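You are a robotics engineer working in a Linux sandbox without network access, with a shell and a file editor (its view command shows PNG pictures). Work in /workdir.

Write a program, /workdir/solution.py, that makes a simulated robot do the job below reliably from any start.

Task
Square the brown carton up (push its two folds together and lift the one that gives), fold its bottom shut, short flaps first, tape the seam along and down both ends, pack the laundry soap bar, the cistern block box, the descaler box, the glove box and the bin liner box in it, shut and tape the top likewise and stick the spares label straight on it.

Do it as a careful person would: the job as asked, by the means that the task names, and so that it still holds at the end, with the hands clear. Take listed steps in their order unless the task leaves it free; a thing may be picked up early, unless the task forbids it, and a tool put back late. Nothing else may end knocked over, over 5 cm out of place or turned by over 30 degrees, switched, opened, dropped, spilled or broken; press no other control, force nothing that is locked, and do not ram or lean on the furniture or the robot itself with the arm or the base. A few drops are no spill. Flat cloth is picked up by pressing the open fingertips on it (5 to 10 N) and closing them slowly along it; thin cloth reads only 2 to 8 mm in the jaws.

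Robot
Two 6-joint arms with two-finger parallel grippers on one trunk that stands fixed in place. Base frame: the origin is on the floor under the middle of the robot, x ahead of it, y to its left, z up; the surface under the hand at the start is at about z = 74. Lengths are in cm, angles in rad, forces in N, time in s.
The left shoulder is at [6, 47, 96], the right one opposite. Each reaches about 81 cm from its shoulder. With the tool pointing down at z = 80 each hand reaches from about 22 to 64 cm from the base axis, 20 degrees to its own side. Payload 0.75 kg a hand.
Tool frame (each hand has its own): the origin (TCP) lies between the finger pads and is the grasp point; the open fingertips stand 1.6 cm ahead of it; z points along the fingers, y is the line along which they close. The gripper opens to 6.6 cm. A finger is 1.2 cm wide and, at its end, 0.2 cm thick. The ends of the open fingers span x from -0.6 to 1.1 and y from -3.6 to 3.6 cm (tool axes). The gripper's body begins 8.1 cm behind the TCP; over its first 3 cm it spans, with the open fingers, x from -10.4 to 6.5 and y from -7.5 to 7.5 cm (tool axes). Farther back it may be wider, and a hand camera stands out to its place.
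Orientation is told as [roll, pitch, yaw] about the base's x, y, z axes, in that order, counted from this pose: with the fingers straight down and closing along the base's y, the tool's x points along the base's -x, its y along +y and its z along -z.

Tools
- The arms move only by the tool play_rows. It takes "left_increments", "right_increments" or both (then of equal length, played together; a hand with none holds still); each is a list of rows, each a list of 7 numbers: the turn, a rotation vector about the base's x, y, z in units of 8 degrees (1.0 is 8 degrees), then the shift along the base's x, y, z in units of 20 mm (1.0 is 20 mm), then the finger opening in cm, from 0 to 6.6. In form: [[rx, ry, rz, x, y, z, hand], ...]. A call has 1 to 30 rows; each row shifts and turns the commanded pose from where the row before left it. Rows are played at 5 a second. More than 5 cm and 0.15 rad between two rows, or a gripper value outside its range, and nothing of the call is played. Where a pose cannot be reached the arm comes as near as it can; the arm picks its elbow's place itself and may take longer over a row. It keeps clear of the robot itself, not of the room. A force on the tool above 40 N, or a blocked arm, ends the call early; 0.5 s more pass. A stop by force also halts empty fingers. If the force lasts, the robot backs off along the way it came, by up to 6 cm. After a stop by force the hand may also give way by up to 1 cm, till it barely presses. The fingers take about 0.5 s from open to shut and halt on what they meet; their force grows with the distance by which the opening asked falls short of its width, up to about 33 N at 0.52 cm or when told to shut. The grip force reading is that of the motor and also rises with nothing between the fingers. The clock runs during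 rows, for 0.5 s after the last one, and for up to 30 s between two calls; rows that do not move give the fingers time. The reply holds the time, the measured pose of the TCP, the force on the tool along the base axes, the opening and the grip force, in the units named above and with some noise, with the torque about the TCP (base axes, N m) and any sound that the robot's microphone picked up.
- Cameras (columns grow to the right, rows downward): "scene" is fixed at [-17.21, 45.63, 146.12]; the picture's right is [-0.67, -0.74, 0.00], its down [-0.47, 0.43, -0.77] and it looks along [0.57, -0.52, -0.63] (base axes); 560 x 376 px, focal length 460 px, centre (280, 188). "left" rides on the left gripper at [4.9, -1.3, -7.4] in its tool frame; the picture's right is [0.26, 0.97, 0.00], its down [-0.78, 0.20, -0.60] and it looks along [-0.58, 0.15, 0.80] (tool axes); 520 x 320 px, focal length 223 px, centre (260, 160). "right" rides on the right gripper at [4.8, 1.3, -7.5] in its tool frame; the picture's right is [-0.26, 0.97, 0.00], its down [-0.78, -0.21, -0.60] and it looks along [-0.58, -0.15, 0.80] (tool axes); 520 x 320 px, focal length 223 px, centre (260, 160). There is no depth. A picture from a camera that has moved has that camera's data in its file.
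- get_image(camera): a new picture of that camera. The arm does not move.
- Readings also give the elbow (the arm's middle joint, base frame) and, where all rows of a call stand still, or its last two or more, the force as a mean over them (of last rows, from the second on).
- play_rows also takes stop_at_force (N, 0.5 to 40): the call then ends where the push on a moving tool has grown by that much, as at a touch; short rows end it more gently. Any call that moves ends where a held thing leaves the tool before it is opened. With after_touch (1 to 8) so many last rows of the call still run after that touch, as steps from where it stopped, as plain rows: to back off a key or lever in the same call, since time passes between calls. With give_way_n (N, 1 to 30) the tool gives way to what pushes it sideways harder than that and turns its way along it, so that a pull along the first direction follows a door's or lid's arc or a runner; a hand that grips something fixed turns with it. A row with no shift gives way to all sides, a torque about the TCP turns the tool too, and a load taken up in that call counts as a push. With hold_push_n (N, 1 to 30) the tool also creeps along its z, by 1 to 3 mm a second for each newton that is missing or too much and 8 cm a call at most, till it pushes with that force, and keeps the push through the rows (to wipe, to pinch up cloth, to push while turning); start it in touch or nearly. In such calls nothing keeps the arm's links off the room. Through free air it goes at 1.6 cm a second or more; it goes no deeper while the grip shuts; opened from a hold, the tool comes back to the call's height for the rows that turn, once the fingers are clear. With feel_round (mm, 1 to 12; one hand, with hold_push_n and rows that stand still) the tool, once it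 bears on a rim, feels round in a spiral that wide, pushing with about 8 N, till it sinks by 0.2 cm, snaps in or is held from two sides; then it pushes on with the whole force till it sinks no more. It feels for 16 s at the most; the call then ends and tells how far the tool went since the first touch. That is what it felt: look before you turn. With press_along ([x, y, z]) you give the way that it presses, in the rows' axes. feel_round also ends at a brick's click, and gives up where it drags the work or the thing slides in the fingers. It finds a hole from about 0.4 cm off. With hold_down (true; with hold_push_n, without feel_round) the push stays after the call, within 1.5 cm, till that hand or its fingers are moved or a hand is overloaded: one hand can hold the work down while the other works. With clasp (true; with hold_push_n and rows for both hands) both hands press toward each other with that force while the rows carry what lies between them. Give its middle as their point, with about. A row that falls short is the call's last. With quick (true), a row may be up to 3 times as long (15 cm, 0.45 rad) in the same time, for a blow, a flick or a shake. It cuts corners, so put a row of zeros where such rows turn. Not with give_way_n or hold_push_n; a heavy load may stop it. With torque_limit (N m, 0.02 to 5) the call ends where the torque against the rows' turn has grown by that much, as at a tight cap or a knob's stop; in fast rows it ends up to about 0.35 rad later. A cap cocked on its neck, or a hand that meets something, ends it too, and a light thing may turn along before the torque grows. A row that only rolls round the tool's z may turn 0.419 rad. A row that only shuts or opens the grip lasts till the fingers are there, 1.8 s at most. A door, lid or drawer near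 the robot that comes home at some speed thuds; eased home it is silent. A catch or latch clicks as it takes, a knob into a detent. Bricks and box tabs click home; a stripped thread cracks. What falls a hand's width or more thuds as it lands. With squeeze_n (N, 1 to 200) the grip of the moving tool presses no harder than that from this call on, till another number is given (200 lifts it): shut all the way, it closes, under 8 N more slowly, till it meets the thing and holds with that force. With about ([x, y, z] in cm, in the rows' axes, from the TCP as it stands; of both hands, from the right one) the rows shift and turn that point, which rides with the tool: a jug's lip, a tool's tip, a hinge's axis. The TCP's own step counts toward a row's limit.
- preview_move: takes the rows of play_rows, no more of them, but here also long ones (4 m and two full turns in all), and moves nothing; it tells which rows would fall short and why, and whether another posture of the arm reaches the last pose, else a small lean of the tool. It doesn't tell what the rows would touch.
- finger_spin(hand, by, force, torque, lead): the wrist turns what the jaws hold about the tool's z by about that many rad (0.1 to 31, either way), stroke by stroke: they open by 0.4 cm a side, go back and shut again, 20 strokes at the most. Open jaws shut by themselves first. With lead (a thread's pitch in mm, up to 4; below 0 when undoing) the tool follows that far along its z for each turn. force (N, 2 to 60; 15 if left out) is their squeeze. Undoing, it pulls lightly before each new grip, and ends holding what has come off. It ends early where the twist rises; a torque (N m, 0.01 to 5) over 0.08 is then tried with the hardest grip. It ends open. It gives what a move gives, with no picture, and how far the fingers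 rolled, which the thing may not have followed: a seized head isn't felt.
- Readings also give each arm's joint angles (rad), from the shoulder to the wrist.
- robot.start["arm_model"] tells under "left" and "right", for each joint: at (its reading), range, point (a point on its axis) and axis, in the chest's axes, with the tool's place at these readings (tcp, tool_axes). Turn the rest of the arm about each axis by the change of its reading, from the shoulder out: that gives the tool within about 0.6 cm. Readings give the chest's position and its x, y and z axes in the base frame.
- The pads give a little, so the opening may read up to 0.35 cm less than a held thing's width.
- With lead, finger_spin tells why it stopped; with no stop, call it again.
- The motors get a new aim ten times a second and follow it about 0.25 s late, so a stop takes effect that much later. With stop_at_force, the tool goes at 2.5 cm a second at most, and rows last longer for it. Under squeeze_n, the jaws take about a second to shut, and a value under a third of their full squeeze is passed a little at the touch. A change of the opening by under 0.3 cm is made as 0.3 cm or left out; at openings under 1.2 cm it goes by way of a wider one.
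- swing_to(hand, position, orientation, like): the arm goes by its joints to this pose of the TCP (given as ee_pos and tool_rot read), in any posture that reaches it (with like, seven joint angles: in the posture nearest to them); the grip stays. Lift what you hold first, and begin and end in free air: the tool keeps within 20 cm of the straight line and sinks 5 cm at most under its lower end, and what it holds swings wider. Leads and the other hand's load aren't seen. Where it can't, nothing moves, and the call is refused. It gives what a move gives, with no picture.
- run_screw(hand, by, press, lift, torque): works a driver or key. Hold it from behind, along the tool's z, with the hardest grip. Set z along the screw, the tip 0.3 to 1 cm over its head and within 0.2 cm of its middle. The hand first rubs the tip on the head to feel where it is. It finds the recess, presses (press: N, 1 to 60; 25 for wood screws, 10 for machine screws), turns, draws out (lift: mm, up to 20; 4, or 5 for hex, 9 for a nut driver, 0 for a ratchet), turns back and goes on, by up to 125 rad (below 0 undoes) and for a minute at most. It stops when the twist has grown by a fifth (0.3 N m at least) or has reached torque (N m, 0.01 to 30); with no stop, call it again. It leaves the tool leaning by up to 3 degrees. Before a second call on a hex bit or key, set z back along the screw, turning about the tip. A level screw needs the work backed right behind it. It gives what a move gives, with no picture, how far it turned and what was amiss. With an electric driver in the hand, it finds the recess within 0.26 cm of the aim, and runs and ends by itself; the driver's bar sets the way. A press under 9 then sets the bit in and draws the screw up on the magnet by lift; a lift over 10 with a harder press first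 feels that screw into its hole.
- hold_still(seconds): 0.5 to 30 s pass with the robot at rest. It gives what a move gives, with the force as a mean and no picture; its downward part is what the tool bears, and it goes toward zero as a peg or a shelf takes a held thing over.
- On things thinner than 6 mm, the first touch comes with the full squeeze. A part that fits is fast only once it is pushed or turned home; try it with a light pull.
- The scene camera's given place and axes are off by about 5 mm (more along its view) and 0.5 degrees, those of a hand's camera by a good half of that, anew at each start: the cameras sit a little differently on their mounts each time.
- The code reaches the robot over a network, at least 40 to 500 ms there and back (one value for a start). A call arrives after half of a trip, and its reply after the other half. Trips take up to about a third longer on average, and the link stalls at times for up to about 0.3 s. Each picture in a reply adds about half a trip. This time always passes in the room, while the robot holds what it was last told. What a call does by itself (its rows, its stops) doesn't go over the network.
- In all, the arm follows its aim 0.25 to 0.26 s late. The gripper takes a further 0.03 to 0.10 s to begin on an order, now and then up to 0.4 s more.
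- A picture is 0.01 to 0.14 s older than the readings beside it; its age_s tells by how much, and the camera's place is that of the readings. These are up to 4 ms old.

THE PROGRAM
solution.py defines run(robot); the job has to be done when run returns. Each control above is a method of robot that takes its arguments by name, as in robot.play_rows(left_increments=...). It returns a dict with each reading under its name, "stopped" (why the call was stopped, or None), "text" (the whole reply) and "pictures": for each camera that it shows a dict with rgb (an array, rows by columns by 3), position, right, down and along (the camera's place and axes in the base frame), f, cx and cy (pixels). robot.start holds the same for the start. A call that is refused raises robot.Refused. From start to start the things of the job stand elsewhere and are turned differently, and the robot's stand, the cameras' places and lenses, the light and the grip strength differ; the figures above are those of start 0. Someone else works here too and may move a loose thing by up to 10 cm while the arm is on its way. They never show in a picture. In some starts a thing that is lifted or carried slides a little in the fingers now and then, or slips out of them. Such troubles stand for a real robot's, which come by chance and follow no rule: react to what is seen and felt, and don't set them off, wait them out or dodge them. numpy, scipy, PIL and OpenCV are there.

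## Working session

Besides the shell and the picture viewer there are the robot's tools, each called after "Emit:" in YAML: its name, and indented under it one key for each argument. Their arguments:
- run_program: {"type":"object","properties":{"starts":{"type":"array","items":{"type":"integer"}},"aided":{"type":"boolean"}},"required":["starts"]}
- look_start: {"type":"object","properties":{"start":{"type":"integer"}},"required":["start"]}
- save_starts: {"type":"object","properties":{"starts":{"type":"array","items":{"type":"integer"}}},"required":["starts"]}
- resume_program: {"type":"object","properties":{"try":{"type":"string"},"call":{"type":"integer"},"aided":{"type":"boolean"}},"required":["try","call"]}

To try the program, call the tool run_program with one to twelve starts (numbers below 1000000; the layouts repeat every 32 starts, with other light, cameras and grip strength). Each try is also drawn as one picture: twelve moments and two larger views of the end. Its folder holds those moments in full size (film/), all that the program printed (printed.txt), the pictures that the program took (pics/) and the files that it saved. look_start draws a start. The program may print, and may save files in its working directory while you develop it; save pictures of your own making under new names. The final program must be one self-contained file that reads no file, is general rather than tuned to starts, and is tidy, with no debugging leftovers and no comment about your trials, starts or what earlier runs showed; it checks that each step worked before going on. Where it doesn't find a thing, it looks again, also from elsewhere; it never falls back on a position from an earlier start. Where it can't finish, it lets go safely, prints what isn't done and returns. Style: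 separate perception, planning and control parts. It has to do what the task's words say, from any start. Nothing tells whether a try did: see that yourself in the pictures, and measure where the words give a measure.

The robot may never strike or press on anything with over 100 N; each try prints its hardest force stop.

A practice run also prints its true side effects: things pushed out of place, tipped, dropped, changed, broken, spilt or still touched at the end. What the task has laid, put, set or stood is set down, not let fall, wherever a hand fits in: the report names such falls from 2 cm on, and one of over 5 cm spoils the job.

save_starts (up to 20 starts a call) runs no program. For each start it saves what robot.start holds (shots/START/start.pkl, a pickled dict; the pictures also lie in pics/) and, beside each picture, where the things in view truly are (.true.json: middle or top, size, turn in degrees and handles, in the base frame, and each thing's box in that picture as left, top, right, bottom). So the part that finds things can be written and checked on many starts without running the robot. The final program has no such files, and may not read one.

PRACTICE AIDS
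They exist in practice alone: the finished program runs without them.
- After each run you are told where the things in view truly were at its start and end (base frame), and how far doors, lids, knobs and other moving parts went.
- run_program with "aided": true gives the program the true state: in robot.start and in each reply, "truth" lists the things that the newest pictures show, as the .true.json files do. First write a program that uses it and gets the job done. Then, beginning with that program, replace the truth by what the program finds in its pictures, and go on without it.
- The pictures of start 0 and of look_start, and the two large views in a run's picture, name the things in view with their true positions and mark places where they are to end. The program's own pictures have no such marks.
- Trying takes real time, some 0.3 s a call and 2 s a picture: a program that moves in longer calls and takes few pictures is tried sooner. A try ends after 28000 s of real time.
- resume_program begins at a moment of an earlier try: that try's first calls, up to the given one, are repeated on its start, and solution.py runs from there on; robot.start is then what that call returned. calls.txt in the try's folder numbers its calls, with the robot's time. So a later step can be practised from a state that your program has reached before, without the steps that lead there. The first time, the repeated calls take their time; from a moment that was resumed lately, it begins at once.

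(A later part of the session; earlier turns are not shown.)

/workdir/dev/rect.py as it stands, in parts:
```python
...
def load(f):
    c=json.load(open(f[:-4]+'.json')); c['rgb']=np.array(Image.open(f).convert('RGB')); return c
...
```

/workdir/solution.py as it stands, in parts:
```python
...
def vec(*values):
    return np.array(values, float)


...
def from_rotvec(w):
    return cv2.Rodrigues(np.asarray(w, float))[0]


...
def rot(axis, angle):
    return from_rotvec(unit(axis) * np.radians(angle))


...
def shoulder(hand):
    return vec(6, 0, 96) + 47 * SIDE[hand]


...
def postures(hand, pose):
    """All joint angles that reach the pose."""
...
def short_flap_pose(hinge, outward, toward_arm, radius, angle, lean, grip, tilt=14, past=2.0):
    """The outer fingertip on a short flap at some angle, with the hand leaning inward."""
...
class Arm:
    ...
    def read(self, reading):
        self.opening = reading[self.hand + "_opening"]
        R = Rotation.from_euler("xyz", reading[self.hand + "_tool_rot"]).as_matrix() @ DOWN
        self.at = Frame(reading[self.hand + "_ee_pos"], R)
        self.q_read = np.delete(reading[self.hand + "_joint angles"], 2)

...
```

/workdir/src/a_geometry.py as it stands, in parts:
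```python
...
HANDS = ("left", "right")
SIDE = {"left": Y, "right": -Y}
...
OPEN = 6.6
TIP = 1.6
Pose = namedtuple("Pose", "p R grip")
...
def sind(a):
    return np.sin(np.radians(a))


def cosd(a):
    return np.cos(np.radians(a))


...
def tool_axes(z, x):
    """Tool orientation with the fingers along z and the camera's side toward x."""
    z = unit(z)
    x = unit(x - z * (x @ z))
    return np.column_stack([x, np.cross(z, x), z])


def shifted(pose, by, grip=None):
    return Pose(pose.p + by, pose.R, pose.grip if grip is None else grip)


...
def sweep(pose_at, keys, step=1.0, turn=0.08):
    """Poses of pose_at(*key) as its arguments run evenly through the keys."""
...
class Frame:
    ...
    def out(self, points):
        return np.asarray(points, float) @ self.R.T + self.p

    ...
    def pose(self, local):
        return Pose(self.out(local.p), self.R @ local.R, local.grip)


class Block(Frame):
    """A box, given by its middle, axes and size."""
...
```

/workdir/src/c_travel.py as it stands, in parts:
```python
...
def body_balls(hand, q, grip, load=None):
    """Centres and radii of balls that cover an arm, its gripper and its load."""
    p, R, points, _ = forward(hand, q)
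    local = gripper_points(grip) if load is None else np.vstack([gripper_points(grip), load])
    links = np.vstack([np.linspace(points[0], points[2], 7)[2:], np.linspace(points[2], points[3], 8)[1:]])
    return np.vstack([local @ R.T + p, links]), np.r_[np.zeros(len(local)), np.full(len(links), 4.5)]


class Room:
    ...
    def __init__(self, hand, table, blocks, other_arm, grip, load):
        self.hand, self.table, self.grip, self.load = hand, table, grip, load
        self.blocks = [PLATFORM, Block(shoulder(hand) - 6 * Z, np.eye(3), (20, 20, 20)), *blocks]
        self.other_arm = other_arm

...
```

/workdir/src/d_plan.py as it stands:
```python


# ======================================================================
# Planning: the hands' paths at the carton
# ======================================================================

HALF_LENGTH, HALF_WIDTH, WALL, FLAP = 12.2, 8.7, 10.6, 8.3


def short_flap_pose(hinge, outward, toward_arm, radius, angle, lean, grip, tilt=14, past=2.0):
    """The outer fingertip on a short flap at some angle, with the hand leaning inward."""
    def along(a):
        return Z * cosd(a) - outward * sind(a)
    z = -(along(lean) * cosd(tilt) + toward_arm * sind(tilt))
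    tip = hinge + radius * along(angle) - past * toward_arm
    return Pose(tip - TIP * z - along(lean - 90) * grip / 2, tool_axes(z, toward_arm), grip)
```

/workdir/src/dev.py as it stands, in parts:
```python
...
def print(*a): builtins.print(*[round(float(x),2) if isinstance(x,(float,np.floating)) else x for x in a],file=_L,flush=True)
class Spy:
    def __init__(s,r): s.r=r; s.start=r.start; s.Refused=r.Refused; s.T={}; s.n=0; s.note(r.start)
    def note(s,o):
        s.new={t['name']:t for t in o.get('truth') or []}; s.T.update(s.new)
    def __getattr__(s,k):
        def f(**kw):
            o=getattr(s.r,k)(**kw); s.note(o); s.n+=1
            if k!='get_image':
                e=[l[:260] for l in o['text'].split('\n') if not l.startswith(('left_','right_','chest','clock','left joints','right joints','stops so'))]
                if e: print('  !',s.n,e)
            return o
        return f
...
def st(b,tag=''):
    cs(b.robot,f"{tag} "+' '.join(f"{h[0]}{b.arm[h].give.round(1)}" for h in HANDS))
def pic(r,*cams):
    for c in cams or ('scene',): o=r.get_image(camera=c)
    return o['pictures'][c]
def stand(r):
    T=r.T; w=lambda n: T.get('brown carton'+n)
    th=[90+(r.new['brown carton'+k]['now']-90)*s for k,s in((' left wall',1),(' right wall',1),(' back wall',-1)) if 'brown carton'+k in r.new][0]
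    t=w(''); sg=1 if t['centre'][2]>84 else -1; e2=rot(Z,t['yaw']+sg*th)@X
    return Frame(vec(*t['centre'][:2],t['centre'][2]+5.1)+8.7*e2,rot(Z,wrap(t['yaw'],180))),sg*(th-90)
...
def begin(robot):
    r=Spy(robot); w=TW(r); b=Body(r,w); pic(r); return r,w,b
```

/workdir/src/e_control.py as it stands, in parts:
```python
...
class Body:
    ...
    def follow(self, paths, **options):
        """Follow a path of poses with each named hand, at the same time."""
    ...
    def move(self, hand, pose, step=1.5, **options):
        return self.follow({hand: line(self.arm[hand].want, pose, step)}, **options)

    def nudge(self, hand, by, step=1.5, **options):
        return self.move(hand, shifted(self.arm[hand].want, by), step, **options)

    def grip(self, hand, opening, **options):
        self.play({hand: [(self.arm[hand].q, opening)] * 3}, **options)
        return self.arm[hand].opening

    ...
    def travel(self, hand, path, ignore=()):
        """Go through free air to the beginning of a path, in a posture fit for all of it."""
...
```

```bash
cd /workdir && python3 - <<'E'
s=open('src/dev.py').read()
s=s.replace("s.new={t['name']:t for t in o.get('truth') or []}; s.T.update(s.new)","s.new={t['name']:t for t in o.get('truth') or []}; s.T.update(s.new)\n        pickle.dump({k:v for k,v in o.items() if k!='pictures'},_S); _S.flush()").replace("class Spy:","_S=open('replies.pkl','wb')\nclass Spy:")
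open('src/dev.py','w').write(s)
E
cat > src/devend.py <<'E'

_run=run
def run(robot):
    import traceback
    try: _run(robot)
    except Exception as e: print('EXC',repr(e),[(f.name,f.lineno) for f in traceback.extract_tb(e.__traceback__)[1:]])
E
cat > dev/b <<'E'
#!/bin/bash
cd /workdir; [ "$1" = k ] || cat > src/exp.py; cat src/[a-f]_*.py src/dev.py src/exp.py src/devend.py > solution.py
E
cat > dev/dry <<'E'
#!/usr/bin/env python3
"""dry RUN K : run solution.py on an ideal robot from the K-th reply of that run (-1 = last), truth frozen"""
import sys,os,glob,pickle,runpy,numpy as np
from scipy.spatial.transform import Rotation as Ro
f=open(sorted(glob.glob(f'/workdir/runs/{sys.argv[1]}*'))[-1]+'/replies.pkl','rb'); Rs=[]
try:
    while 1: Rs.append(pickle.load(f))
except EOFError: pass
k=int(sys.argv[2]); Rs=Rs[:k+1] if k>=0 else Rs; o={}; T={}
for x in Rs: o.update(x); T.update({t['name']:t for t in x.get('truth') or []})
o['truth']=list(T.values()); o['text']=''; o['stopped']=None
os.makedirs('/tmp/dry',exist_ok=True); os.chdir('/tmp/dry'); S=runpy.run_path('/workdir/solution.py')
class R:
    start=dict(o); Refused=RuntimeError
    def play_rows(s,**kw):
        for h in('left','right'):
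            for r in kw.get(h+'_increments',[]):
                r=np.array(r); M=Ro.from_rotvec(np.radians(r[:3]*8))*Ro.from_euler('xyz',o[h+'_tool_rot']); o[h+'_tool_rot']=M.as_euler('xyz'); o[h+'_ee_pos']=o[h+'_ee_pos']+2*r[3:6]; o[h+'_opening']=r[6]
                Q=S['postures'](h,S['Pose'](o[h+'_ee_pos'],M.as_matrix()@S['DOWN'],0)); q=np.delete(o[h+'_joint angles'],2)
                if Q: o[h+'_joint angles']=np.insert(min(Q,key=lambda n:abs(n-q).sum()),2,0)
        return dict(o)
    def get_image(s,camera): return dict(truth=o['truth'],pictures={camera:None})
    def hold_still(s,**k): return dict(o)
S['run'](R()); print(open('log.txt').read()[-int(sys.argv[3]) if len(sys.argv)>3 else -600:])
E
chmod +x dev/dry
sed -n '/^def short(r/,$p' solution.py > src/exp.py
cat > /tmp/t.py <<'E'
import os; os.chdir('/tmp'); exec(open('/workdir/solution.py').read()); print=builtins.print
for end,lam0 in((-1,0),(1,25)):
    n=rot(Z,-11.6)@X*end; m=np.cross(Z,n); m*=np.sign(-m[1])
    for k in [(11.5,lam0/2,lam0,0),(5.5,0,lam0,0),(5.5,62,58,0),(5.5,70,52,6.6),(5.5,80,15,6.6),(5.5,95,0,6.6),(5.5,138,0,6.6)]:
        p=short_flap_pose(vec(34.5+12.2*end,-5.6,93),n,m,*k); print(k,postures('right',p),np.linalg.norm(p.p-20*p.R[:,2]-shoulder('right')))
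E
dev/b k; python3 /tmp/t.py
```

```text
(11.5, 0.0, 0, 0) [array([ 1.18,  0.18,  1.35,  0.05,  1.37, -0.19])] 50.74533738164646
(5.5, 0, 0, 0) [array([ 1.18,  0.2 ,  1.53,  0.05,  1.17, -0.2 ])] 47.51408858145536
(5.5, 62, 58, 0) [array([ 0.73,  0.63,  1.29,  0.94,  1.68, -0.63]), array([ 0.73,  0.63,  1.29, -2.2 , -1.68,  2.51])] 51.76430771398979
(5.5, 70, 52, 6.6) [array([ 0.71,  0.67,  1.27,  0.85,  1.62, -0.68]), array([ 0.71,  0.67,  1.27, -2.29, -1.62,  2.46])] 52.12050455120482
(5.5, 80, 15, 6.6) [array([ 0.88,  0.4 ,  1.44,  0.36,  1.22, -0.57]), array([ 0.88,  0.4 ,  1.44, -2.78, -1.22,  2.57])] 49.18708053750332
(5.5, 95, 0, 6.6) [array([ 0.98,  0.32,  1.55,  0.11,  1.04, -0.43])] 47.16003079835077
(5.5, 138, 0, 6.6) [array([ 1.02,  0.35,  1.65,  0.1 ,  0.92, -0.4 ])] 45.33337872381001
(11.5, 12.5, 25, 0) [array([ 0.95,  0.52,  0.91, -0.29,  1.31, -0.45]), array([ 0.95,  0.52,  0.91,  2.85, -1.31,  2.69])] 56.74859168926628
(5.5, 0, 25, 0) [array([ 0.91,  0.55,  1.04, -0.29,  1.13, -0.45]), array([ 0.91,  0.55,  1.04,  2.85, -1.13,  2.69])] 55.2098064367244
(5.5, 62, 58, 0) [array([ 1.17,  0.49,  1.53, -1.2 ,  0.95,  0.34]), array([ 1.17,  0.49,  1.53,  1.94, -0.95, -2.8 ])] 47.593229382328595
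(5.5, 70, 52, 6.6) [array([ 1.2 ,  0.51,  1.56, -1.11,  0.92,  0.36]), array([ 1.2 ,  0.51,  1.56,  2.03, -0.92, -2.78])] 47.085511291143554
(5.5, 80, 15, 6.6) [array([ 1.  ,  0.49,  1.29, -0.17,  1.04, -0.34]), array([ 1.  ,  0.49,  1.29,  2.97, -1.04,  2.8 ])] 51.75970632246451
(5.5, 95, 0, 6.6) [array([ 0.9 ,  0.57,  1.15,  0.12,  1.2 , -0.49])] 53.80683091890094
(5.5, 138, 0, 6.6) [array([ 0.87,  0.63,  1.17,  0.13,  1.13, -0.54])] 53.546273230586785
```

```bash
cd /workdir && sed -i 's/points\[2\], 7)\[2:\]/points[2], 7)[4:]/; s/shoulder(hand) - 6 \* Z, np.eye(3), (20, 20, 20)/shoulder(hand) - 6 * Z, np.eye(3), (16, 16, 20)/' src/c_travel.py && dev/b k
```

```text
(no output)
```

Emit:
resume_program:
  try: "027_start10"
  call: 48
  aided: true

```text
start 10: the program ran to its end; ended at 148 s after 32 calls; force stops 0; side effects: none; picture: runs/031_start10/film.png
truly, at the start (base frame, cm): brown carton middle [38.3, -12.6, 74.2], turned -81.0 degrees; laundry soap bar middle [36.8, 33.6, 75.7], turned 66.0 degrees; brown carton inside top [33.6, -13.3, 82.8], turned -81.0 degrees; cistern block box middle [28.8, 13.2, 75.5], turned -10.0 degrees; descaler box middle [25.2, 26.7, 75.8], turned -92.0 degrees; glove box middle [28.2, -46.0, 75.9], turned 1.0 degrees; bin liner box middle [47.2, -48.7, 76.0], turned 1.0 degrees; spares label middle [44.1, 13.5, 81.5], turned -108.0 degrees; brown carton back bottom flap middle [31.3, -30.8, 75.2], turned to 0.0 degrees (shut 90.0, open 0.0); brown carton back wall middle [40.9, -29.3, 75.2], turned to 178.0 degrees (shut 90.0, open 0.0); brown carton front bottom flap middle [28.7, -14.0, 74.2], turned to 0.0 degrees (shut 90.0, open 0.0); brown carton left bottom flap middle [28.6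, -10.5, 74.9], turned to 0.0 degrees (shut 90.0, open 0.0); brown carton left wall middle [37.7, -9.1, 74.9], turned to 2.0 degrees (shut 90.0, open 0.0); brown carton back top flap middle [50.4, -27.9, 75.2], turned to 0.0 degrees (shut 90.0, open 0.0); brown carton front top flap middle [47.8, -11.1, 74.2], turned to 0.0 degrees (shut 90.0, open 0.0); brown carton left top flap middle [46.9, -7.7, 74.9], turned to 0.0 degrees (shut 90.0, open 0.0)
truly, at the end (base frame, cm): brown carton middle [31.9, -14.3, 87.9], turned -12.0 degrees; laundry soap bar middle [36.8, 33.6, 75.7], turned 66.0 degrees; brown carton inside top [33.7, -5.8, 92.6], turned -12.0 degrees; cistern block box middle [28.8, 13.2, 75.5], turned -10.0 degrees; descaler box middle [25.2, 26.7, 75.8], turned -92.0 degrees; glove box middle [28.2, -46.0, 75.9], turned 1.0 degrees; bin liner box middle [47.2, -48.8, 76.0], turned 2.0 degrees; spares label middle [44.1, 13.5, 81.5], turned -108.0 degrees; brown carton back bottom flap middle [36.1, 2.6, 97.5], turned to -0.5 degrees (shut 90.0, open 0.0); brown carton front bottom flap middle [31.9, -14.4, 97.5], turned to -1.4 degrees (shut 90.0, open 0.0); brown carton right bottom flap middle [42.0, -7.4, 94.3], turned to 70.0 degrees (shut 90.0, open 0.0); brown carton left bottom flap middle [26.2, -4.4, 93.5], turned to 81.0 degrees (shut 90.0, open 0.0); brown carton back wall middle [36.1, 2.6, 87.9], turned to 92.3 degrees (shut 90.0, open 0.0); brown carton right wall middle [45.9, -8.4, 87.9], turned to 87.7 degrees (shut 90.0, open 0.0); brown carton left wall middle [22.1, -3.4, 87.9], turned to 87.7 degrees (shut 90.0, open 0.0); brown carton back top flap middle [36.1, 2.5, 78.3], turned to 1.2 degrees (shut 90.0, open 0.0)
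truly, parts that move: brown carton back bottom flap turns from 90 (shut) to 0 (open) degrees: 0 at the start, -0.5 to 0.1 on the way, -0.5 at the end; brown carton back wall turns from 90 (shut) to 0 (open) degrees: 178 at the start, 92.3 to 178 on the way, 92.3 at the end; brown carton front bottom flap turns from 90 (shut) to 0 (open) degrees: 0 at the start, -6.9 to 0 on the way, -1.4 at the end; brown carton left bottom flap turns from 90 (shut) to 0 (open) degrees: 0 at the start, -1.3 to 135 on the way, 81 at the end; brown carton left wall turns from 90 (shut) to 0 (open) degrees: 2 at the start, 2 to 87.7 on the way, 87.7 at the end; brown carton back top flap turns from 90 (shut) to 0 (open) degrees: 0 at the start, -0.7 to 4.5 on the way, 1.2 at the end; brown carton front top flap turns from 90 (shut) to 0 (open) degrees: 0 at the start, 0 to 2.4 on the way, 1 at the end; brown carton left top flap turns from 90 (shut) to 0 (open) degrees: 0 at the start, 0 to 0 on the way, 0 at the end
```

```bash
cd /workdir && dev/l
```

```text
/workdir/runs/031_start10 80 148.0 s get_image
[34.45 -5.58 93.  ] 1.0 -12.6
  C3  l[-0. -0.  0.] r[ 0.1  0.1 -0.2] [32.7, -14.1, 87.9] 1.0 90 bw=103
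  C4  l[-0. -0.  0.] r[-0.2  0.1  0.1] [32.7, -14.1, 87.9] 1.0 90 bw=103
  C6 (5.5, 0, 0, 0) l[-0. -0.  0.] r[-0.1 -0.   0. ] [32.1, -14.0, 87.9] 1.0 90 bw=103
  C7 (5.5, 62, 58, 0) l[-0. -0.  0.] r[-0.1  0.1  0.2] [33.1, -14.6, 88.0] -5.0 88 fb=-7 lb=54 bw=97
  C8 (5.5, 70, 52, 6.6) l[-0. -0.  0.] r[-0.4  0.2  0.7] [34.4, -15.1, 87.9] -5.0 90 fb=-4 lb=48 bw=96
  C9 (5.5, 80, 15, 6.6) l[-0. -0.  0.] r[-0.5  0.5  1.1] [34.6, -15.0, 87.9] -5.0 90 fb=-3 lb=51 bw=95
  C10 (5.5, 95, 0, 6.6) l[-0. -0.  0.] r[0.2 0.3 1.2] [34.6, -15.7, 87.9] -7.0 90 lb=76 bw=93
  C11 (5.5, 115, 0, 6.6) l[-0. -0.  0.] r[0.4 0.1 0.7] [34.4, -15.9, 87.9] -7.0 90 lb=112 bw=92
  C12 (5.5, 138, 0, 6.6) l[-0. -0.  0.] r[ 0.3 -0.   0.4] [32.7, -15.6, 87.9] -7.0 90 lb=133 bw=93
  C13  l[-0. -0.  0.] r[ 0.1  0.  -0.2] [32.6, -15.6, 87.9] -8.0 90 lb=71 bw=92
  C14  l[-0. -0.  0.] r[ 0.4 -0.3  0.4] [31.9, -15.5, 87.9] -8.0 90 lb=134 bw=93
  C15  l[-0. -0.  0.] r[ 0.4 -0.3  0.4] [31.9, -15.5, 87.9] -8.0 90 lb=135 bw=93
  C16  l[-0. -0.  0.] r[ 0.1 -0.1 -0.2] [31.8, -15.4, 87.9] -9.0 90 lb=81 bw=92
[33.5  -6.87 93.  ] -9.0 -2.3
  C20  l[-0. -0.  0.] r[ 0.1 -0.1  0.2] [31.8, -15.4, 87.9] -9.0 90 lb=81 bw=92
  C21  l[-0. -0.  0.] r[ 0.1 -0.1  0.1] [31.8, -15.4, 87.9] -9.0 90 lb=81 bw=92
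  C23 (5.5, 25, 25, 0) l[-0. -0.  0.] r[ 0.4 -0.1  0.2] [31.6, -14.9, 87.9] -11.0 90 lb=81 rb=21 bw=92
  C24 (5.5, 62, 58, 0) l[-0. -0.  0.] r[-0.3  0.6  1.1] [31.3, -15.0, 87.9] -11.0 90 lb=81 rb=56 bw=92
  C25 (5.5, 70, 52, 6.6) l[-0. -0.  0.] r[0.8 0.2 2.3] [31.1, -15.0, 87.9] -12.0 90 lb=86 rb=49 bw=92
  C26 (5.5, 80, 15, 6.6) l[-0. -0.  0.] r[ 0.7 -0.1  0.9] [31.2, -14.4, 87.9] -12.0 90 lb=81 rb=70 bt=4 bw=92
  C27 (5.5, 95, 0, 6.6) l[-0. -0.  0.] r[ 0.5 -0.1  0.7] [31.2, -14.0, 87.9] -12.0 90 lb=81 rb=87 bt=4 bw=92
  C28 (5.5, 115, 0, 6.6) l[-0. -0.  0.] r[ 0.2 -0.   0.3] [31.2, -14.1, 87.9] -12.0 90 lb=81 rb=117 bt=4 bw=92
  C29 (5.5, 138, 0, 6.6) l[-0. -0.  0.] r[-0.4  0.5  0.4] [31.8, -14.1, 87.9] -12.0 90 lb=81 rb=133 bw=92
  C30  l[-0. -0.  0.] r[ 0.  -0.   0.1] [31.9, -14.3, 87.9] -12.0 90 lb=81 rb=70 bw=92
```

```bash
cd /workdir && dev/b <<'E'
def run(robot):
    r,w,b=begin(robot); h='right'
    for end,holds in((1,(0,0,10,20,30,60)),(-1,(90,))):
        pic(r); F,sh=stand(r); w.carton=Block(F.p-5.2*Z,F.R,(25,17.8,27.8)); H=F.out(X*12.2*end); n=rot(Z,sh)@F.R@X*end; m=np.cross(Z,n); m*=np.sign(m@SIDE[h])
        P=lambda *k: short_flap_pose(H,n,m,*k)
        b.travel(h,[shifted(P(5.5,60,0,0),8*Z)]); b.move(h,P(5.5,60,0,0))
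        for t in holds:
            b.follow({h:sweep(P,[(5.5,60,0,0),(5.5,90,0,0),(5.5,120,0,0),(5.7,141,0,0)])})
            for k in range(0,t,30): r.hold_still(seconds=min(30,t-k))
            st(b,t)
            b.follow({h:sweep(P,[(5.7,141,0,0),(5.5,90,0,0),(5.5,60,0,0)])}); st(b)
        r.hold_still(seconds=30); st(b,'later')
        b.nudge(h,8*Z-2*X); pic(r)
E
```

```text
(no output)
```

Emit:
resume_program:
  try: "031_start10"
  call: 80
  aided: true

```text
start 10: the program ran to its end; ended at 478 s after 35 calls; force stops 0; side effects: none; picture: runs/032_start10/film.png
truly, at the start (base frame, cm): brown carton middle [38.3, -12.6, 74.2], turned -81.0 degrees; laundry soap bar middle [36.8, 33.6, 75.7], turned 66.0 degrees; brown carton inside top [33.6, -13.3, 82.8], turned -81.0 degrees; cistern block box middle [28.8, 13.2, 75.5], turned -10.0 degrees; descaler box middle [25.2, 26.7, 75.8], turned -92.0 degrees; glove box middle [28.2, -46.0, 75.9], turned 1.0 degrees; bin liner box middle [47.2, -48.7, 76.0], turned 1.0 degrees; spares label middle [44.1, 13.5, 81.5], turned -108.0 degrees; brown carton back bottom flap middle [31.3, -30.8, 75.2], turned to 0.0 degrees (shut 90.0, open 0.0); brown carton back wall middle [40.9, -29.3, 75.2], turned to 178.0 degrees (shut 90.0, open 0.0); brown carton front bottom flap middle [28.7, -14.0, 74.2], turned to 0.0 degrees (shut 90.0, open 0.0); brown carton left bottom flap middle [28.6, -10.5, 74.9], turned to 0.0 degrees (shut 90.0, open 0.0); brown carton left wall middle [37.7, -9.1, 74.9], turned to 2.0 degrees (shut 90.0, open 0.0); brown carton back top flap middle [50.4, -27.9, 75.2], turned to 0.0 degrees (shut 90.0, open 0.0); brown carton front top flap middle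 [47.8, -11.1, 74.2], turned to 0.0 degrees (shut 90.0, open 0.0); brown carton left top flap middle [46.9, -7.7, 74.9], turned to 0.0 degrees (shut 90.0, open 0.0)
truly, at the end (base frame, cm): brown carton middle [36.0, -13.6, 87.9], turned -12.0 degrees; laundry soap bar middle [36.8, 33.6, 75.7], turned 66.0 degrees; brown carton inside top [37.8, -5.1, 92.6], turned -12.0 degrees; cistern block box middle [28.8, 13.2, 75.5], turned -10.0 degrees; descaler box middle [25.2, 26.7, 75.8], turned -92.0 degrees; glove box middle [28.2, -46.0, 75.9], turned 1.0 degrees; bin liner box middle [47.2, -48.8, 76.0], turned 2.0 degrees; spares label middle [44.1, 13.5, 81.5], turned -108.0 degrees; brown carton left bottom flap middle [30.3, -3.7, 93.5], turned to 81.1 degrees (shut 90.0, open 0.0); brown carton back bottom flap middle [40.2, 3.3, 97.5], turned to -0.5 degrees (shut 90.0, open 0.0); brown carton front bottom flap middle [35.9, -13.7, 97.5], turned to -1.3 degrees (shut 90.0, open 0.0); brown carton left wall middle [26.2, -2.7, 87.9], turned to 87.7 degrees (shut 90.0, open 0.0); brown carton right bottom flap middle [46.0, -6.7, 94.0], turned to 74.2 degrees (shut 90.0, open 0.0); brown carton back wall middle [40.2, 3.3, 87.9], turned to 92.3 degrees (shut 90.0, open 0.0); brown carton right wall middle [50.0, -7.7, 87.9], turned to 87.7 degrees (shut 90.0, open 0.0); brown carton back top flap middle [40.2, 3.2, 78.3], turned to 1.1 degrees (shut 90.0, open 0.0)
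truly, parts that move: brown carton back bottom flap turns from 90 (shut) to 0 (open) degrees: 0 at the start, -0.5 to 0.1 on the way, -0.5 at the end; brown carton back wall turns from 90 (shut) to 0 (open) degrees: 178 at the start, 92.3 to 178 on the way, 92.3 at the end; brown carton front bottom flap turns from 90 (shut) to 0 (open) degrees: 0 at the start, -6.9 to 0 on the way, -1.3 at the end; brown carton left bottom flap turns from 90 (shut) to 0 (open) degrees: 0 at the start, -1.3 to 135 on the way, 81.1 at the end; brown carton left wall turns from 90 (shut) to 0 (open) degrees: 2 at the start, 2 to 87.7 on the way, 87.7 at the end; brown carton back top flap turns from 90 (shut) to 0 (open) degrees: 0 at the start, -0.7 to 4.5 on the way, 1.1 at the end; brown carton front top flap turns from 90 (shut) to 0 (open) degrees: 0 at the start, 0 to 2.4 on the way, 0.5 at the end; brown carton left top flap turns from 90 (shut) to 0 (open) degrees: 0 at the start, 0 to 0 on the way, 0 at the end
```

```bash
cd /workdir && dev/l
```

```text
/workdir/runs/032_start10 115 477.7 s get_image
  C5 0 l[-0. -0. -0.] r[-0.2  0.4  0.1] [33.1, -14.2, 87.9] -12.0 90 lb=81 rb=131 bw=92
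  C6  l[-0. -0. -0.] r[ 0.1 -0.1 -0.4] [33.3, -14.4, 87.9] -12.0 90 lb=81 rb=73 bw=92
  C7 0 l[-0. -0. -0.] r[-0.2  0.1  0.1] [33.6, -14.2, 87.9] -12.0 90 lb=81 rb=129 bw=92
  C8  l[-0. -0. -0.] r[-0.  -0.1 -0.5] [33.7, -14.2, 87.9] -12.0 90 lb=81 rb=74 bw=92
  C10 10 l[-0. -0. -0.] r[-0.2  0.2  0.2] [34.1, -14.0, 87.9] -12.0 90 lb=81 rb=126 bw=92
  C11  l[-0. -0. -0.] r[-0.  -0.2 -0.9] [34.2, -14.1, 87.9] -12.0 90 lb=81 rb=75 bw=92
  C13 20 l[-0. -0. -0.] r[-0.2  0.1 -0. ] [34.6, -13.8, 87.9] -12.0 90 lb=81 rb=126 bw=92
  C14  l[-0. -0. -0.] r[-0.1 -0.1 -0.6] [34.6, -13.8, 87.9] -12.0 90 lb=81 rb=89 bw=92
  C16 30 l[-0. -0. -0.] r[-0.4  0.2 -0. ] [35.1, -13.6, 87.9] -11.0 90 lb=81 rb=123 bw=92
  C17  l[-0. -0. -0.] r[ 0.  -0.2 -0.3] [35.2, -13.7, 87.9] -12.0 90 lb=81 rb=74 bw=92
  C20 60 l[-0. -0. -0.] r[-0.3  0.   0.1] [35.7, -13.6, 87.9] -11.0 90 lb=81 rb=121 bw=92
  C21  l[-0. -0. -0.] r[-0.  -0.2 -0.8] [36.3, -13.7, 87.9] -12.0 90 lb=81 rb=74 bw=92
  C22 later l[-0. -0. -0.] r[-0.  -0.2 -0.8] [36.3, -13.7, 87.9] -12.0 90 lb=81 rb=74 bw=92
  C31 90 l[-0. -0. -0.] r[0.4 0.  0.7] [36.0, -13.7, 87.9] -12.0 90 lb=133 rb=74 bw=92
  C32  l[-0. -0. -0.] r[-0.   0.3  0.3] [36.0, -13.6, 87.9] -12.0 90 lb=81 rb=74 bw=92
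  C33 later l[-0. -0. -0.] r[-0.   0.3  0.3] [36.0, -13.6, 87.9] -12.0 90 lb=81 rb=74 bw=92
```

```bash
cd /workdir && cat >> src/d_plan.py <<'E'


def wedge_pose(height, grip=OPEN, across=-0.3, tilt=8):
    """Carton frame: the right hand's open fingers in the gap between the short flaps."""
    z = Y * sind(tilt) - Z * cosd(tilt)
    return Pose(vec(0, across, height) - TIP * z, tool_axes(z, -Y), grip)


def press_pose(hand, along, inward, height, slope, grip=0.0):
    """Carton frame: a hand that comes from its side, by where its lower fingertip is."""
    side = SIDE[hand]
    z = -side * cosd(slope) - Z * sind(slope)
    up = Z * cosd(slope) - side * sind(slope)
    tip = X * along + side * (HALF_WIDTH - inward) + Z * height
    return Pose(tip - TIP * z + up * grip / 2, tool_axes(z, X), grip)


def long_flap_pose(hand, along, radius, angle, slope, grip=0.0):
    return press_pose(hand, along, radius * sind(angle) - 0.3 * cosd(angle),
                      0.35 + radius * cosd(angle) + 0.4 * sind(angle), slope, grip)
E
dev/b <<'E'
def run(robot):
    r,w,b=begin(robot); R,L='right','left'
    F,sh=stand(r); w.carton=Block(F.p-5.2*Z,F.R,(25,17.8,27.8))
    W=lambda *k: F.pose(wedge_pose(*k)); P=lambda *k: F.pose(long_flap_pose(L,*k))
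    b.travel(R,sweep(W,[(11,),(-2.5,)])); b.move(R,W(4),free=True)
    for z in(0,-1,-2.2): b.move(R,W(z)); st(b,z)
    pic(r,R)
    K=[(-5.5,6.5,-25,20),(-5.5,6.5,0,20),(-5.5,6.5,20,20),(-5.5,6.5,40,20),(-5.5,6.5,60,25)]
    b.travel(L,sweep(P,K)); pic(r,'scene',L)
    for k in zip(K,K[1:]): b.follow({L:sweep(P,k)}); st(b,k[1])
    pic(r,'scene',L,R)
    b.grip(R,3); st(b); b.move(R,W(12,3)); st(b); pic(r)
    K=[K[-1],(-5.5,6.5,75,40),(-5.5,6.5,90,50),(-5.5,6.8,108,55)]
    for k in zip(K,K[1:]): b.follow({L:sweep(P,k)}); st(b,k[1])
    pic(r)
E
dev/dry 031 -1 200
```

```text
81 rb=70 bw=92
  ! 20 ['']
  C20  l[ 0.2 -0.3  0.6] r[ 0.1 -0.   0.5] [31.9, -14.3, 87.9] -12.0 90 lb=81 rb=70 bw=92
EXC Failure('the left arm cannot follow its path') [('run', 533), ('follow', 443)]
```

Emit:
resume_program:
  try: "031_start10"
  call: 80
  aided: true

```text
start 10: the program ran to its end; ended at 174 s after 21 calls; force stops 0; side effects: sp carton back bottom is still touched; picture: runs/033_start10/film.png
truly, at the start (base frame, cm): brown carton middle [38.3, -12.6, 74.2], turned -81.0 degrees; laundry soap bar middle [36.8, 33.6, 75.7], turned 66.0 degrees; brown carton inside top [33.6, -13.3, 82.8], turned -81.0 degrees; cistern block box middle [28.8, 13.2, 75.5], turned -10.0 degrees; descaler box middle [25.2, 26.7, 75.8], turned -92.0 degrees; glove box middle [28.2, -46.0, 75.9], turned 1.0 degrees; bin liner box middle [47.2, -48.7, 76.0], turned 1.0 degrees; spares label middle [44.1, 13.5, 81.5], turned -108.0 degrees; brown carton back bottom flap middle [31.3, -30.8, 75.2], turned to 0.0 degrees (shut 90.0, open 0.0); brown carton back wall middle [40.9, -29.3, 75.2], turned to 178.0 degrees (shut 90.0, open 0.0); brown carton front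 bottom flap middle [28.7, -14.0, 74.2], turned to 0.0 degrees (shut 90.0, open 0.0); brown carton left bottom flap middle [28.6, -10.5, 74.9], turned to 0.0 degrees (shut 90.0, open 0.0); brown carton left wall middle [37.7, -9.1, 74.9], turned to 2.0 degrees (shut 90.0, open 0.0); brown carton back top flap middle [50.4, -27.9, 75.2], turned to 0.0 degrees (shut 90.0, open 0.0); brown carton front top flap middle [47.8, -11.1, 74.2], turned to 0.0 degrees (shut 90.0, open 0.0); brown carton left top flap middle [46.9, -7.7, 74.9], turned to 0.0 degrees (shut 90.0, open 0.0)
truly, at the end (base frame, cm): brown carton middle [33.8, -19.1, 87.9], turned -7.0 degrees; laundry soap bar middle [36.8, 33.6, 75.7], turned 66.0 degrees; brown carton inside top [34.8, -10.4, 92.6], turned -7.0 degrees; descaler box middle [25.2, 26.7, 75.8], turned -92.0 degrees; glove box middle [28.2, -46.0, 75.9], turned 1.0 degrees; bin liner box middle [47.2, -48.8, 76.0], turned 2.0 degrees; spares label middle [44.1, 13.5, 81.5], turned -108.0 degrees; brown carton back bottom flap middle [36.5, -2.0, 97.5], turned to 1.6 degrees (shut 90.0, open 0.0); brown carton left bottom flap middle [27.2, -9.6, 93.5], turned to 81.1 degrees (shut 90.0, open 0.0); brown carton back wall middle [36.5, -1.9, 87.9], turned to 92.1 degrees (shut 90.0, open 0.0); brown carton front bottom flap middle [33.8, -19.2, 97.5], turned to -1.4 degrees (shut 90.0, open 0.0); brown carton right bottom flap middle [43.0, -11.3, 93.6], turned to 80.0 degrees (shut 90.0, open 0.0); brown carton back top flap middle [36.5, -1.9, 78.3], turned to 0.2 degrees (shut 90.0, open 0.0); brown carton right wall middle [47.2, -12.0, 87.9], turned to 87.9 degrees (shut 90.0, open 0.0); brown carton left top flap middle [23.0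, -9.0, 78.7], turned to -0.0 degrees (shut 90.0, open 0.0); brown carton front top flap middle [33.8, -18.9, 78.3], turned to 1.9 degrees (shut 90.0, open 0.0)
truly, parts that move: brown carton back bottom flap turns from 90 (shut) to 0 (open) degrees: 0 at the start, -0.5 to 5.4 on the way, 1.6 at the end; brown carton back wall turns from 90 (shut) to 0 (open) degrees: 178 at the start, 91.9 to 178 on the way, 92.1 at the end; brown carton front bottom flap turns from 90 (shut) to 0 (open) degrees: 0 at the start, -1.4 to 0 on the way, -1.4 at the end; brown carton left bottom flap turns from 90 (shut) to 0 (open) degrees: 0 at the start, 0 to 104 on the way, 81.1 at the end; brown carton left wall turns from 90 (shut) to 0 (open) degrees: 2 at the start, 2 to 87.7 on the way, 87.7 at the end; brown carton back top flap turns from 90 (shut) to 0 (open) degrees: 0 at the start, 0 to 1.2 on the way, 0.2 at the end; brown carton front top flap turns from 90 (shut) to 0 (open) degrees: 0 at the start, 0 to 2.4 on the way, 1.9 at the end; brown carton left top flap turns from 90 (shut) to 0 (open) degrees: 0 at the start, 0 to 0 on the way, -0 at the end
```

```bash
cd /workdir && dev/l; dev/v 4 0.75 -8:
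```

```text
/workdir/runs/033_start10 101 174.2 s get_image
  C4 0 l[-0. -0. -0.] r[-0.  -0.   0.3] [32.2, -14.3, 87.9] -12.0 90 lb=87 rb=76 bw=92 lw=88
  C5 -1 l[-0. -0. -0.] r[-0.1  0.   0.2] [32.5, -14.4, 87.9] -12.0 90 lb=94 rb=82 bw=92 lw=88
  C6 -2.2 l[-0. -0. -0.] r[-0.2  0.   0.3] [32.5, -14.4, 87.9] -12.0 90 lb=102 rb=90 bw=92 lw=88
  C12 (-5.5, 6.5, 0, 20) l[-0.1  0.1  0.1] r[-0.2  0.   0.3] [32.5, -14.4, 87.9] -12.0 90 lb=102 rb=90 bw=92
  C13 (-5.5, 6.5, 20, 20) l[0.1 0.1 0.2] r[-0.1 -0.   0.2] [32.6, -14.7, 87.9] -12.0 90 bb=5 lb=103 rb=90 bw=92
  C14 (-5.5, 6.5, 40, 20) l[0.3 0.3 0.2] r[-0.1 -0.1  0.2] [32.7, -16.5, 87.9] -10.0 90 bb=5 lb=104 rb=86 bw=92
  C15 (-5.5, 6.5, 60, 25) l[0.3 0.2 0.1] r[-0.1 -0.1  0.2] [33.3, -18.5, 87.9] -6.0 90 bb=4 lb=104 rb=82 bw=92
  C19  l[0.1 0.1 0.1] r[-0.1 -0.1  0.1] [33.8, -19.0, 87.9] -7.0 90 lb=104 rb=80 bw=92
  C20  l[-0.   0.1  0.1] r[-0.  -0.2  0. ] [33.8, -19.1, 87.9] -7.0 90 lb=81 rb=80 bw=92
EXC Failure('the left arm cannot follow its path') [('run', 533), ('follow', 443)]
/workdir/runs/033_start10 8
```

View /workdir/v/a.png

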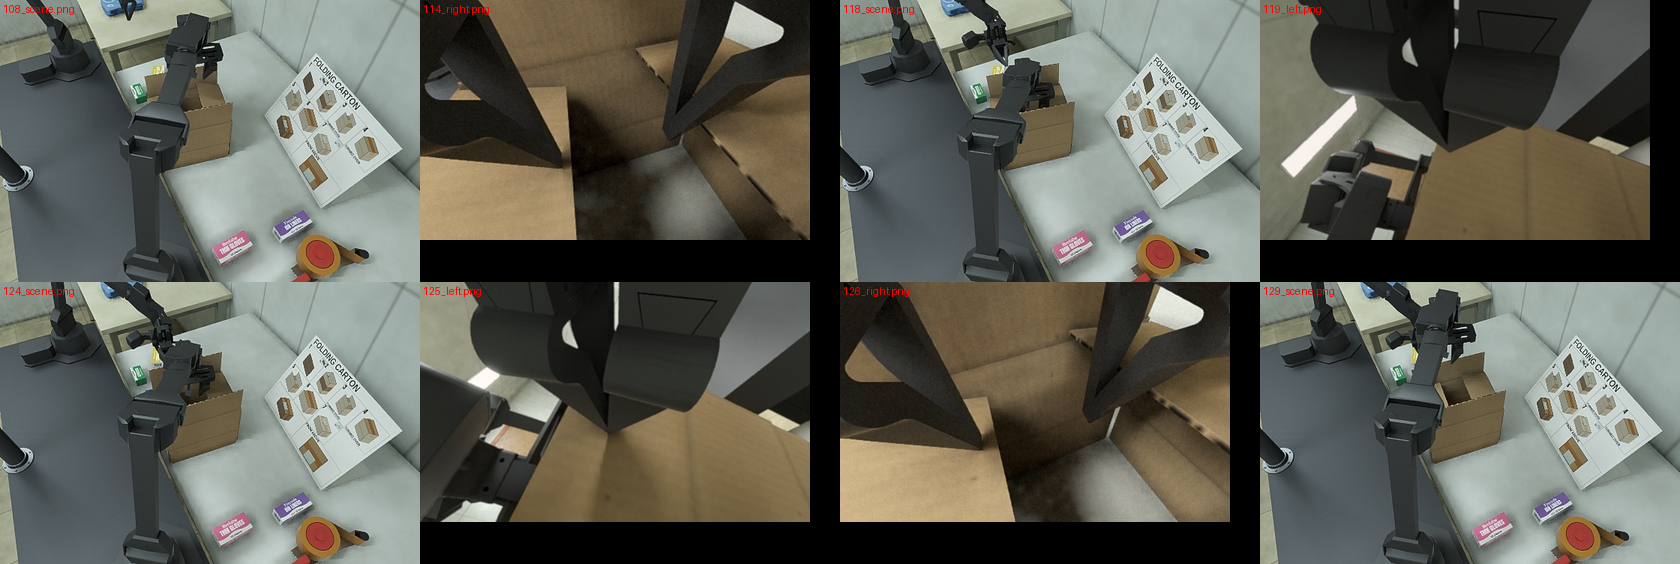

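```bash
cd /workdir && sed -i "s/if not l.startswith(('left_'/if l and not l.startswith(('left_'/" src/dev.py && dev/b <<'E'
def run(robot):
    r,w,b=begin(robot); R,L='right','left'
    F,sh=stand(r); w.carton=Block(F.p-5.2*Z,F.R,(25,17.8,27.8))
    P={h:(lambda *k,h=h: F.pose(long_flap_pose(h,*k))) for h in HANDS}
    K=[(0,6.5,-25,35),(0,6.5,0,35),(0,6.5,15,35),(0,6.5,30,35),(0,6.5,45,35),(0,6.5,60,35),(0,6.5,75,40),(0,6.5,90,45),(0,6.7,105,45)]
    b.nudge(L,3*Y)
    for h in HANDS: b.travel(h,sweep(P[h],K))
    for k in zip(K,K[1:]):
        b.follow({h:sweep(P[h],k) for h in HANDS}); st(b,k[1])
        if k[1][2] in(30,60,75,105): pic(r)
E
dev/dry 033 -1 200
```

```text
5) l[-0.1 -0.1  0.1] r[0.2 0.4 0.6] [33.8, -19.1, 87.9] -7.0 90 lb=81 rb=80 bw=92 lw=88
  C19 (0, 6.7, 105, 45) l[-0.2  0.1 -0.4] r[-0.1  0.1  0.1] [33.8, -19.1, 87.9] -7.0 90 lb=81 rb=80 bw=92 lw=88
```

Emit:
resume_program:
  try: "033_start10"
  call: 101
  aided: true

```text
start 10: the program ran to its end; ended at 221 s after 20 calls; force stops 0; side effects: sp carton is still touched; sp carton back bottom is still touched; sp carton front bottom is still touched; picture: runs/034_start10/film.png
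truly, at the start (base frame, cm): brown carton middle [38.3, -12.6, 74.2], turned -81.0 degrees; laundry soap bar middle [36.8, 33.6, 75.7], turned 66.0 degrees; brown carton inside top [33.6, -13.3, 82.8], turned -81.0 degrees; cistern block box middle [28.8, 13.2, 75.5], turned -10.0 degrees; descaler box middle [25.2, 26.7, 75.8], turned -92.0 degrees; glove box middle [28.2, -46.0, 75.9], turned 1.0 degrees; bin liner box middle [47.2, -48.7, 76.0], turned 1.0 degrees; spares label middle [44.1, 13.5, 81.5], turned -108.0 degrees; brown carton back bottom flap middle [31.3, -30.8, 75.2], turned to 0.0 degrees (shut 90.0, open 0.0); brown carton back wall middle [40.9, -29.3, 75.2], turned to 178.0 degrees (shut 90.0, open 0.0); brown carton front bottom flap middle [28.7, -14.0, 74.2], turned to 0.0 degrees (shut 90.0, open 0.0); brown carton left bottom flap middle [28.6, -10.5, 74.9], turned to 0.0 degrees (shut 90.0, open 0.0); brown carton left wall middle [37.7, -9.1, 74.9], turned to 2.0 degrees (shut 90.0, open 0.0); brown carton back top flap middle [50.4, -27.9, 75.2], turned to 0.0 degrees (shut 90.0, open 0.0); brown carton front top flap middle [47.8, -11.1, 74.2], turned to 0.0 degrees (shut 90.0, open 0.0); brown carton left top flap middle [46.9, -7.7, 74.9], turned to 0.0 degrees (shut 90.0, open 0.0)
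truly, at the end (base frame, cm): brown carton middle [31.3, -8.1, 87.9], turned -43.0 degrees; laundry soap bar middle [36.8, 33.6, 75.7], turned 66.0 degrees; cistern block box middle [29.2, 15.3, 75.5], turned 5.0 degrees; descaler box middle [25.2, 26.7, 75.8], turned -92.0 degrees; glove box middle [28.2, -46.0, 75.9], turned 1.0 degrees; bin liner box middle [47.2, -48.8, 76.0], turned 2.0 degrees; spares label middle [44.1, 13.5, 81.5], turned -108.0 degrees; brown carton back bottom flap middle [43.0, 4.2, 97.7], turned to 3.4 degrees (shut 90.0, open 0.0); brown carton front bottom flap middle [31.3, -8.1, 97.5], turned to 1.5 degrees (shut 90.0, open 0.0); brown carton right bottom flap middle [43.3, -7.3, 94.4], turned to 70.0 degrees (shut 90.0, open 0.0); brown carton back wall middle [43.3, 4.4, 88.1], turned to 91.3 degrees (shut 90.0, open 0.0); brown carton right wall middle [46.3, -10.1, 88.0], turned to 88.7 degrees (shut 90.0, open 0.0); brown carton front top flap middle [31.3, -8.1, 78.3], turned to -0.6 degrees (shut 90.0, open 0.0); brown carton left bottom flap middle [31.3, 3.4, 93.6], turned to 81.0 degrees (shut 90.0, open 0.0); brown carton right top flap middle [46.3, -10.0, 78.7], turned to -0.0 degrees (shut 90.0, open 0.0); brown carton back top flap middle [43.3, 4.4, 78.4], turned to 1.4 degrees (shut 90.0, open 0.0)
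truly, parts that move: brown carton back bottom flap turns from 90 (shut) to 0 (open) degrees: 0 at the start, -0.5 to 10.6 on the way, 3.4 at the end; brown carton back wall turns from 90 (shut) to 0 (open) degrees: 178 at the start, 89.9 to 178 on the way, 91.3 at the end; brown carton front bottom flap turns from 90 (shut) to 0 (open) degrees: 0 at the start, -1.4 to 10.1 on the way, 1.5 at the end; brown carton left bottom flap turns from 90 (shut) to 0 (open) degrees: 0 at the start, 0 to 104 on the way, 81 at the end; brown carton left wall turns from 90 (shut) to 0 (open) degrees: 2 at the start, 2 to 90 on the way, 89.6 at the end; brown carton back top flap turns from 90 (shut) to 0 (open) degrees: 0 at the start, 0 to 2.4 on the way, 1.4 at the end; brown carton front top flap turns from 90 (shut) to 0 (open) degrees: 0 at the start, -1.5 to 2.4 on the way, -0.6 at the end; brown carton left top flap turns from 90 (shut) to 0 (open) degrees: 0 at the start, 0 to 0 on the way, -0 at the end
```

```bash
cd /workdir && dev/l; dev/v 4 0.75 -4:
```

```text
/workdir/runs/034_start10 121 221.2 s get_image
  ! 4 ["left hand out of reach, approached as far as the arm can: row 21 (row 21: the arm can't take that pose from this posture; short by 0.7 cm and 0.087 rad)"]
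  C9 (0, 6.5, 0, 35) l[-0.1 -0.   0. ] r[ 0.1  0.3 -0. ] [33.8, -19.1, 87.9] -7.0 90 lb=81 rb=75 bw=92 lw=88
  C10 (0, 6.5, 15, 35) l[ 0.6  0.5 -0. ] r[ 0.3 -0.2 -0.1] [33.7, -18.6, 87.9] -9.0 90 bb=5 fb=6 lb=81 rb=75 bw=91 lw=89
  C11 (0, 6.5, 30, 35) l[2.3 1.6 0.1] r[ 1.1 -1.1 -0.1] [33.6, -18.2, 87.9] -10.0 90 bb=10 fb=10 lb=81 rb=76 bw=90 lw=90
  C13 (0, 6.5, 45, 35) l[4.5 3.1 0.3] r[ 1.7 -1.9 -0.2] [32.7, -16.8, 87.9] -15.0 90 bb=11 fb=10 lb=81 rb=76 bw=90 lw=90
  ! 14 ['stopped in row 3 (left hand): the arm was blocked (hand on something outside); the commanded pose is now the measured one']
  C14 (0, 6.5, 60, 35) l[ 0.  0. -0.] r[-0.   0.   0.1] [30.8, -13.0, 87.9] -26.0 90 bb=6 fb=5 lb=81 rb=71 bw=90 lw=90
  ! 16 ['stopped in row 8 (left hand): the arm was blocked (hand on something outside); the commanded pose is now the measured one']
  C16 (0, 6.5, 75, 40) l[-0.  0.  0.] r[-0. -0. -0.] [30.1, -9.5, 87.9] -35.0 90 bb=5 fb=4 lb=81 rb=70 bw=91
  ! 18 ['stopped in row 8 (left hand): the arm was blocked (hand on something outside); the commanded pose is now the measured one']
  C18 (0, 6.5, 90, 45) l[0.  0.  0.1] r[-0. -0.  0.] [31.0, -8.6, 87.9] -40.0 90 bb=4 fb=3 lb=81 rb=70 bw=91
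  ! 19 ['stopped in row 9 (left hand): the arm was blocked (hand on something outside); the commanded pose is now the measured one']
  C19 (0, 6.7, 105, 45) l[-0.1 -0.  -0. ] r[ 0.  -0.   0.1] [31.3, -8.1, 87.9] -43.0 89 bb=4 lb=81 rb=70 bw=91
/workdir/runs/034_start10 4
```

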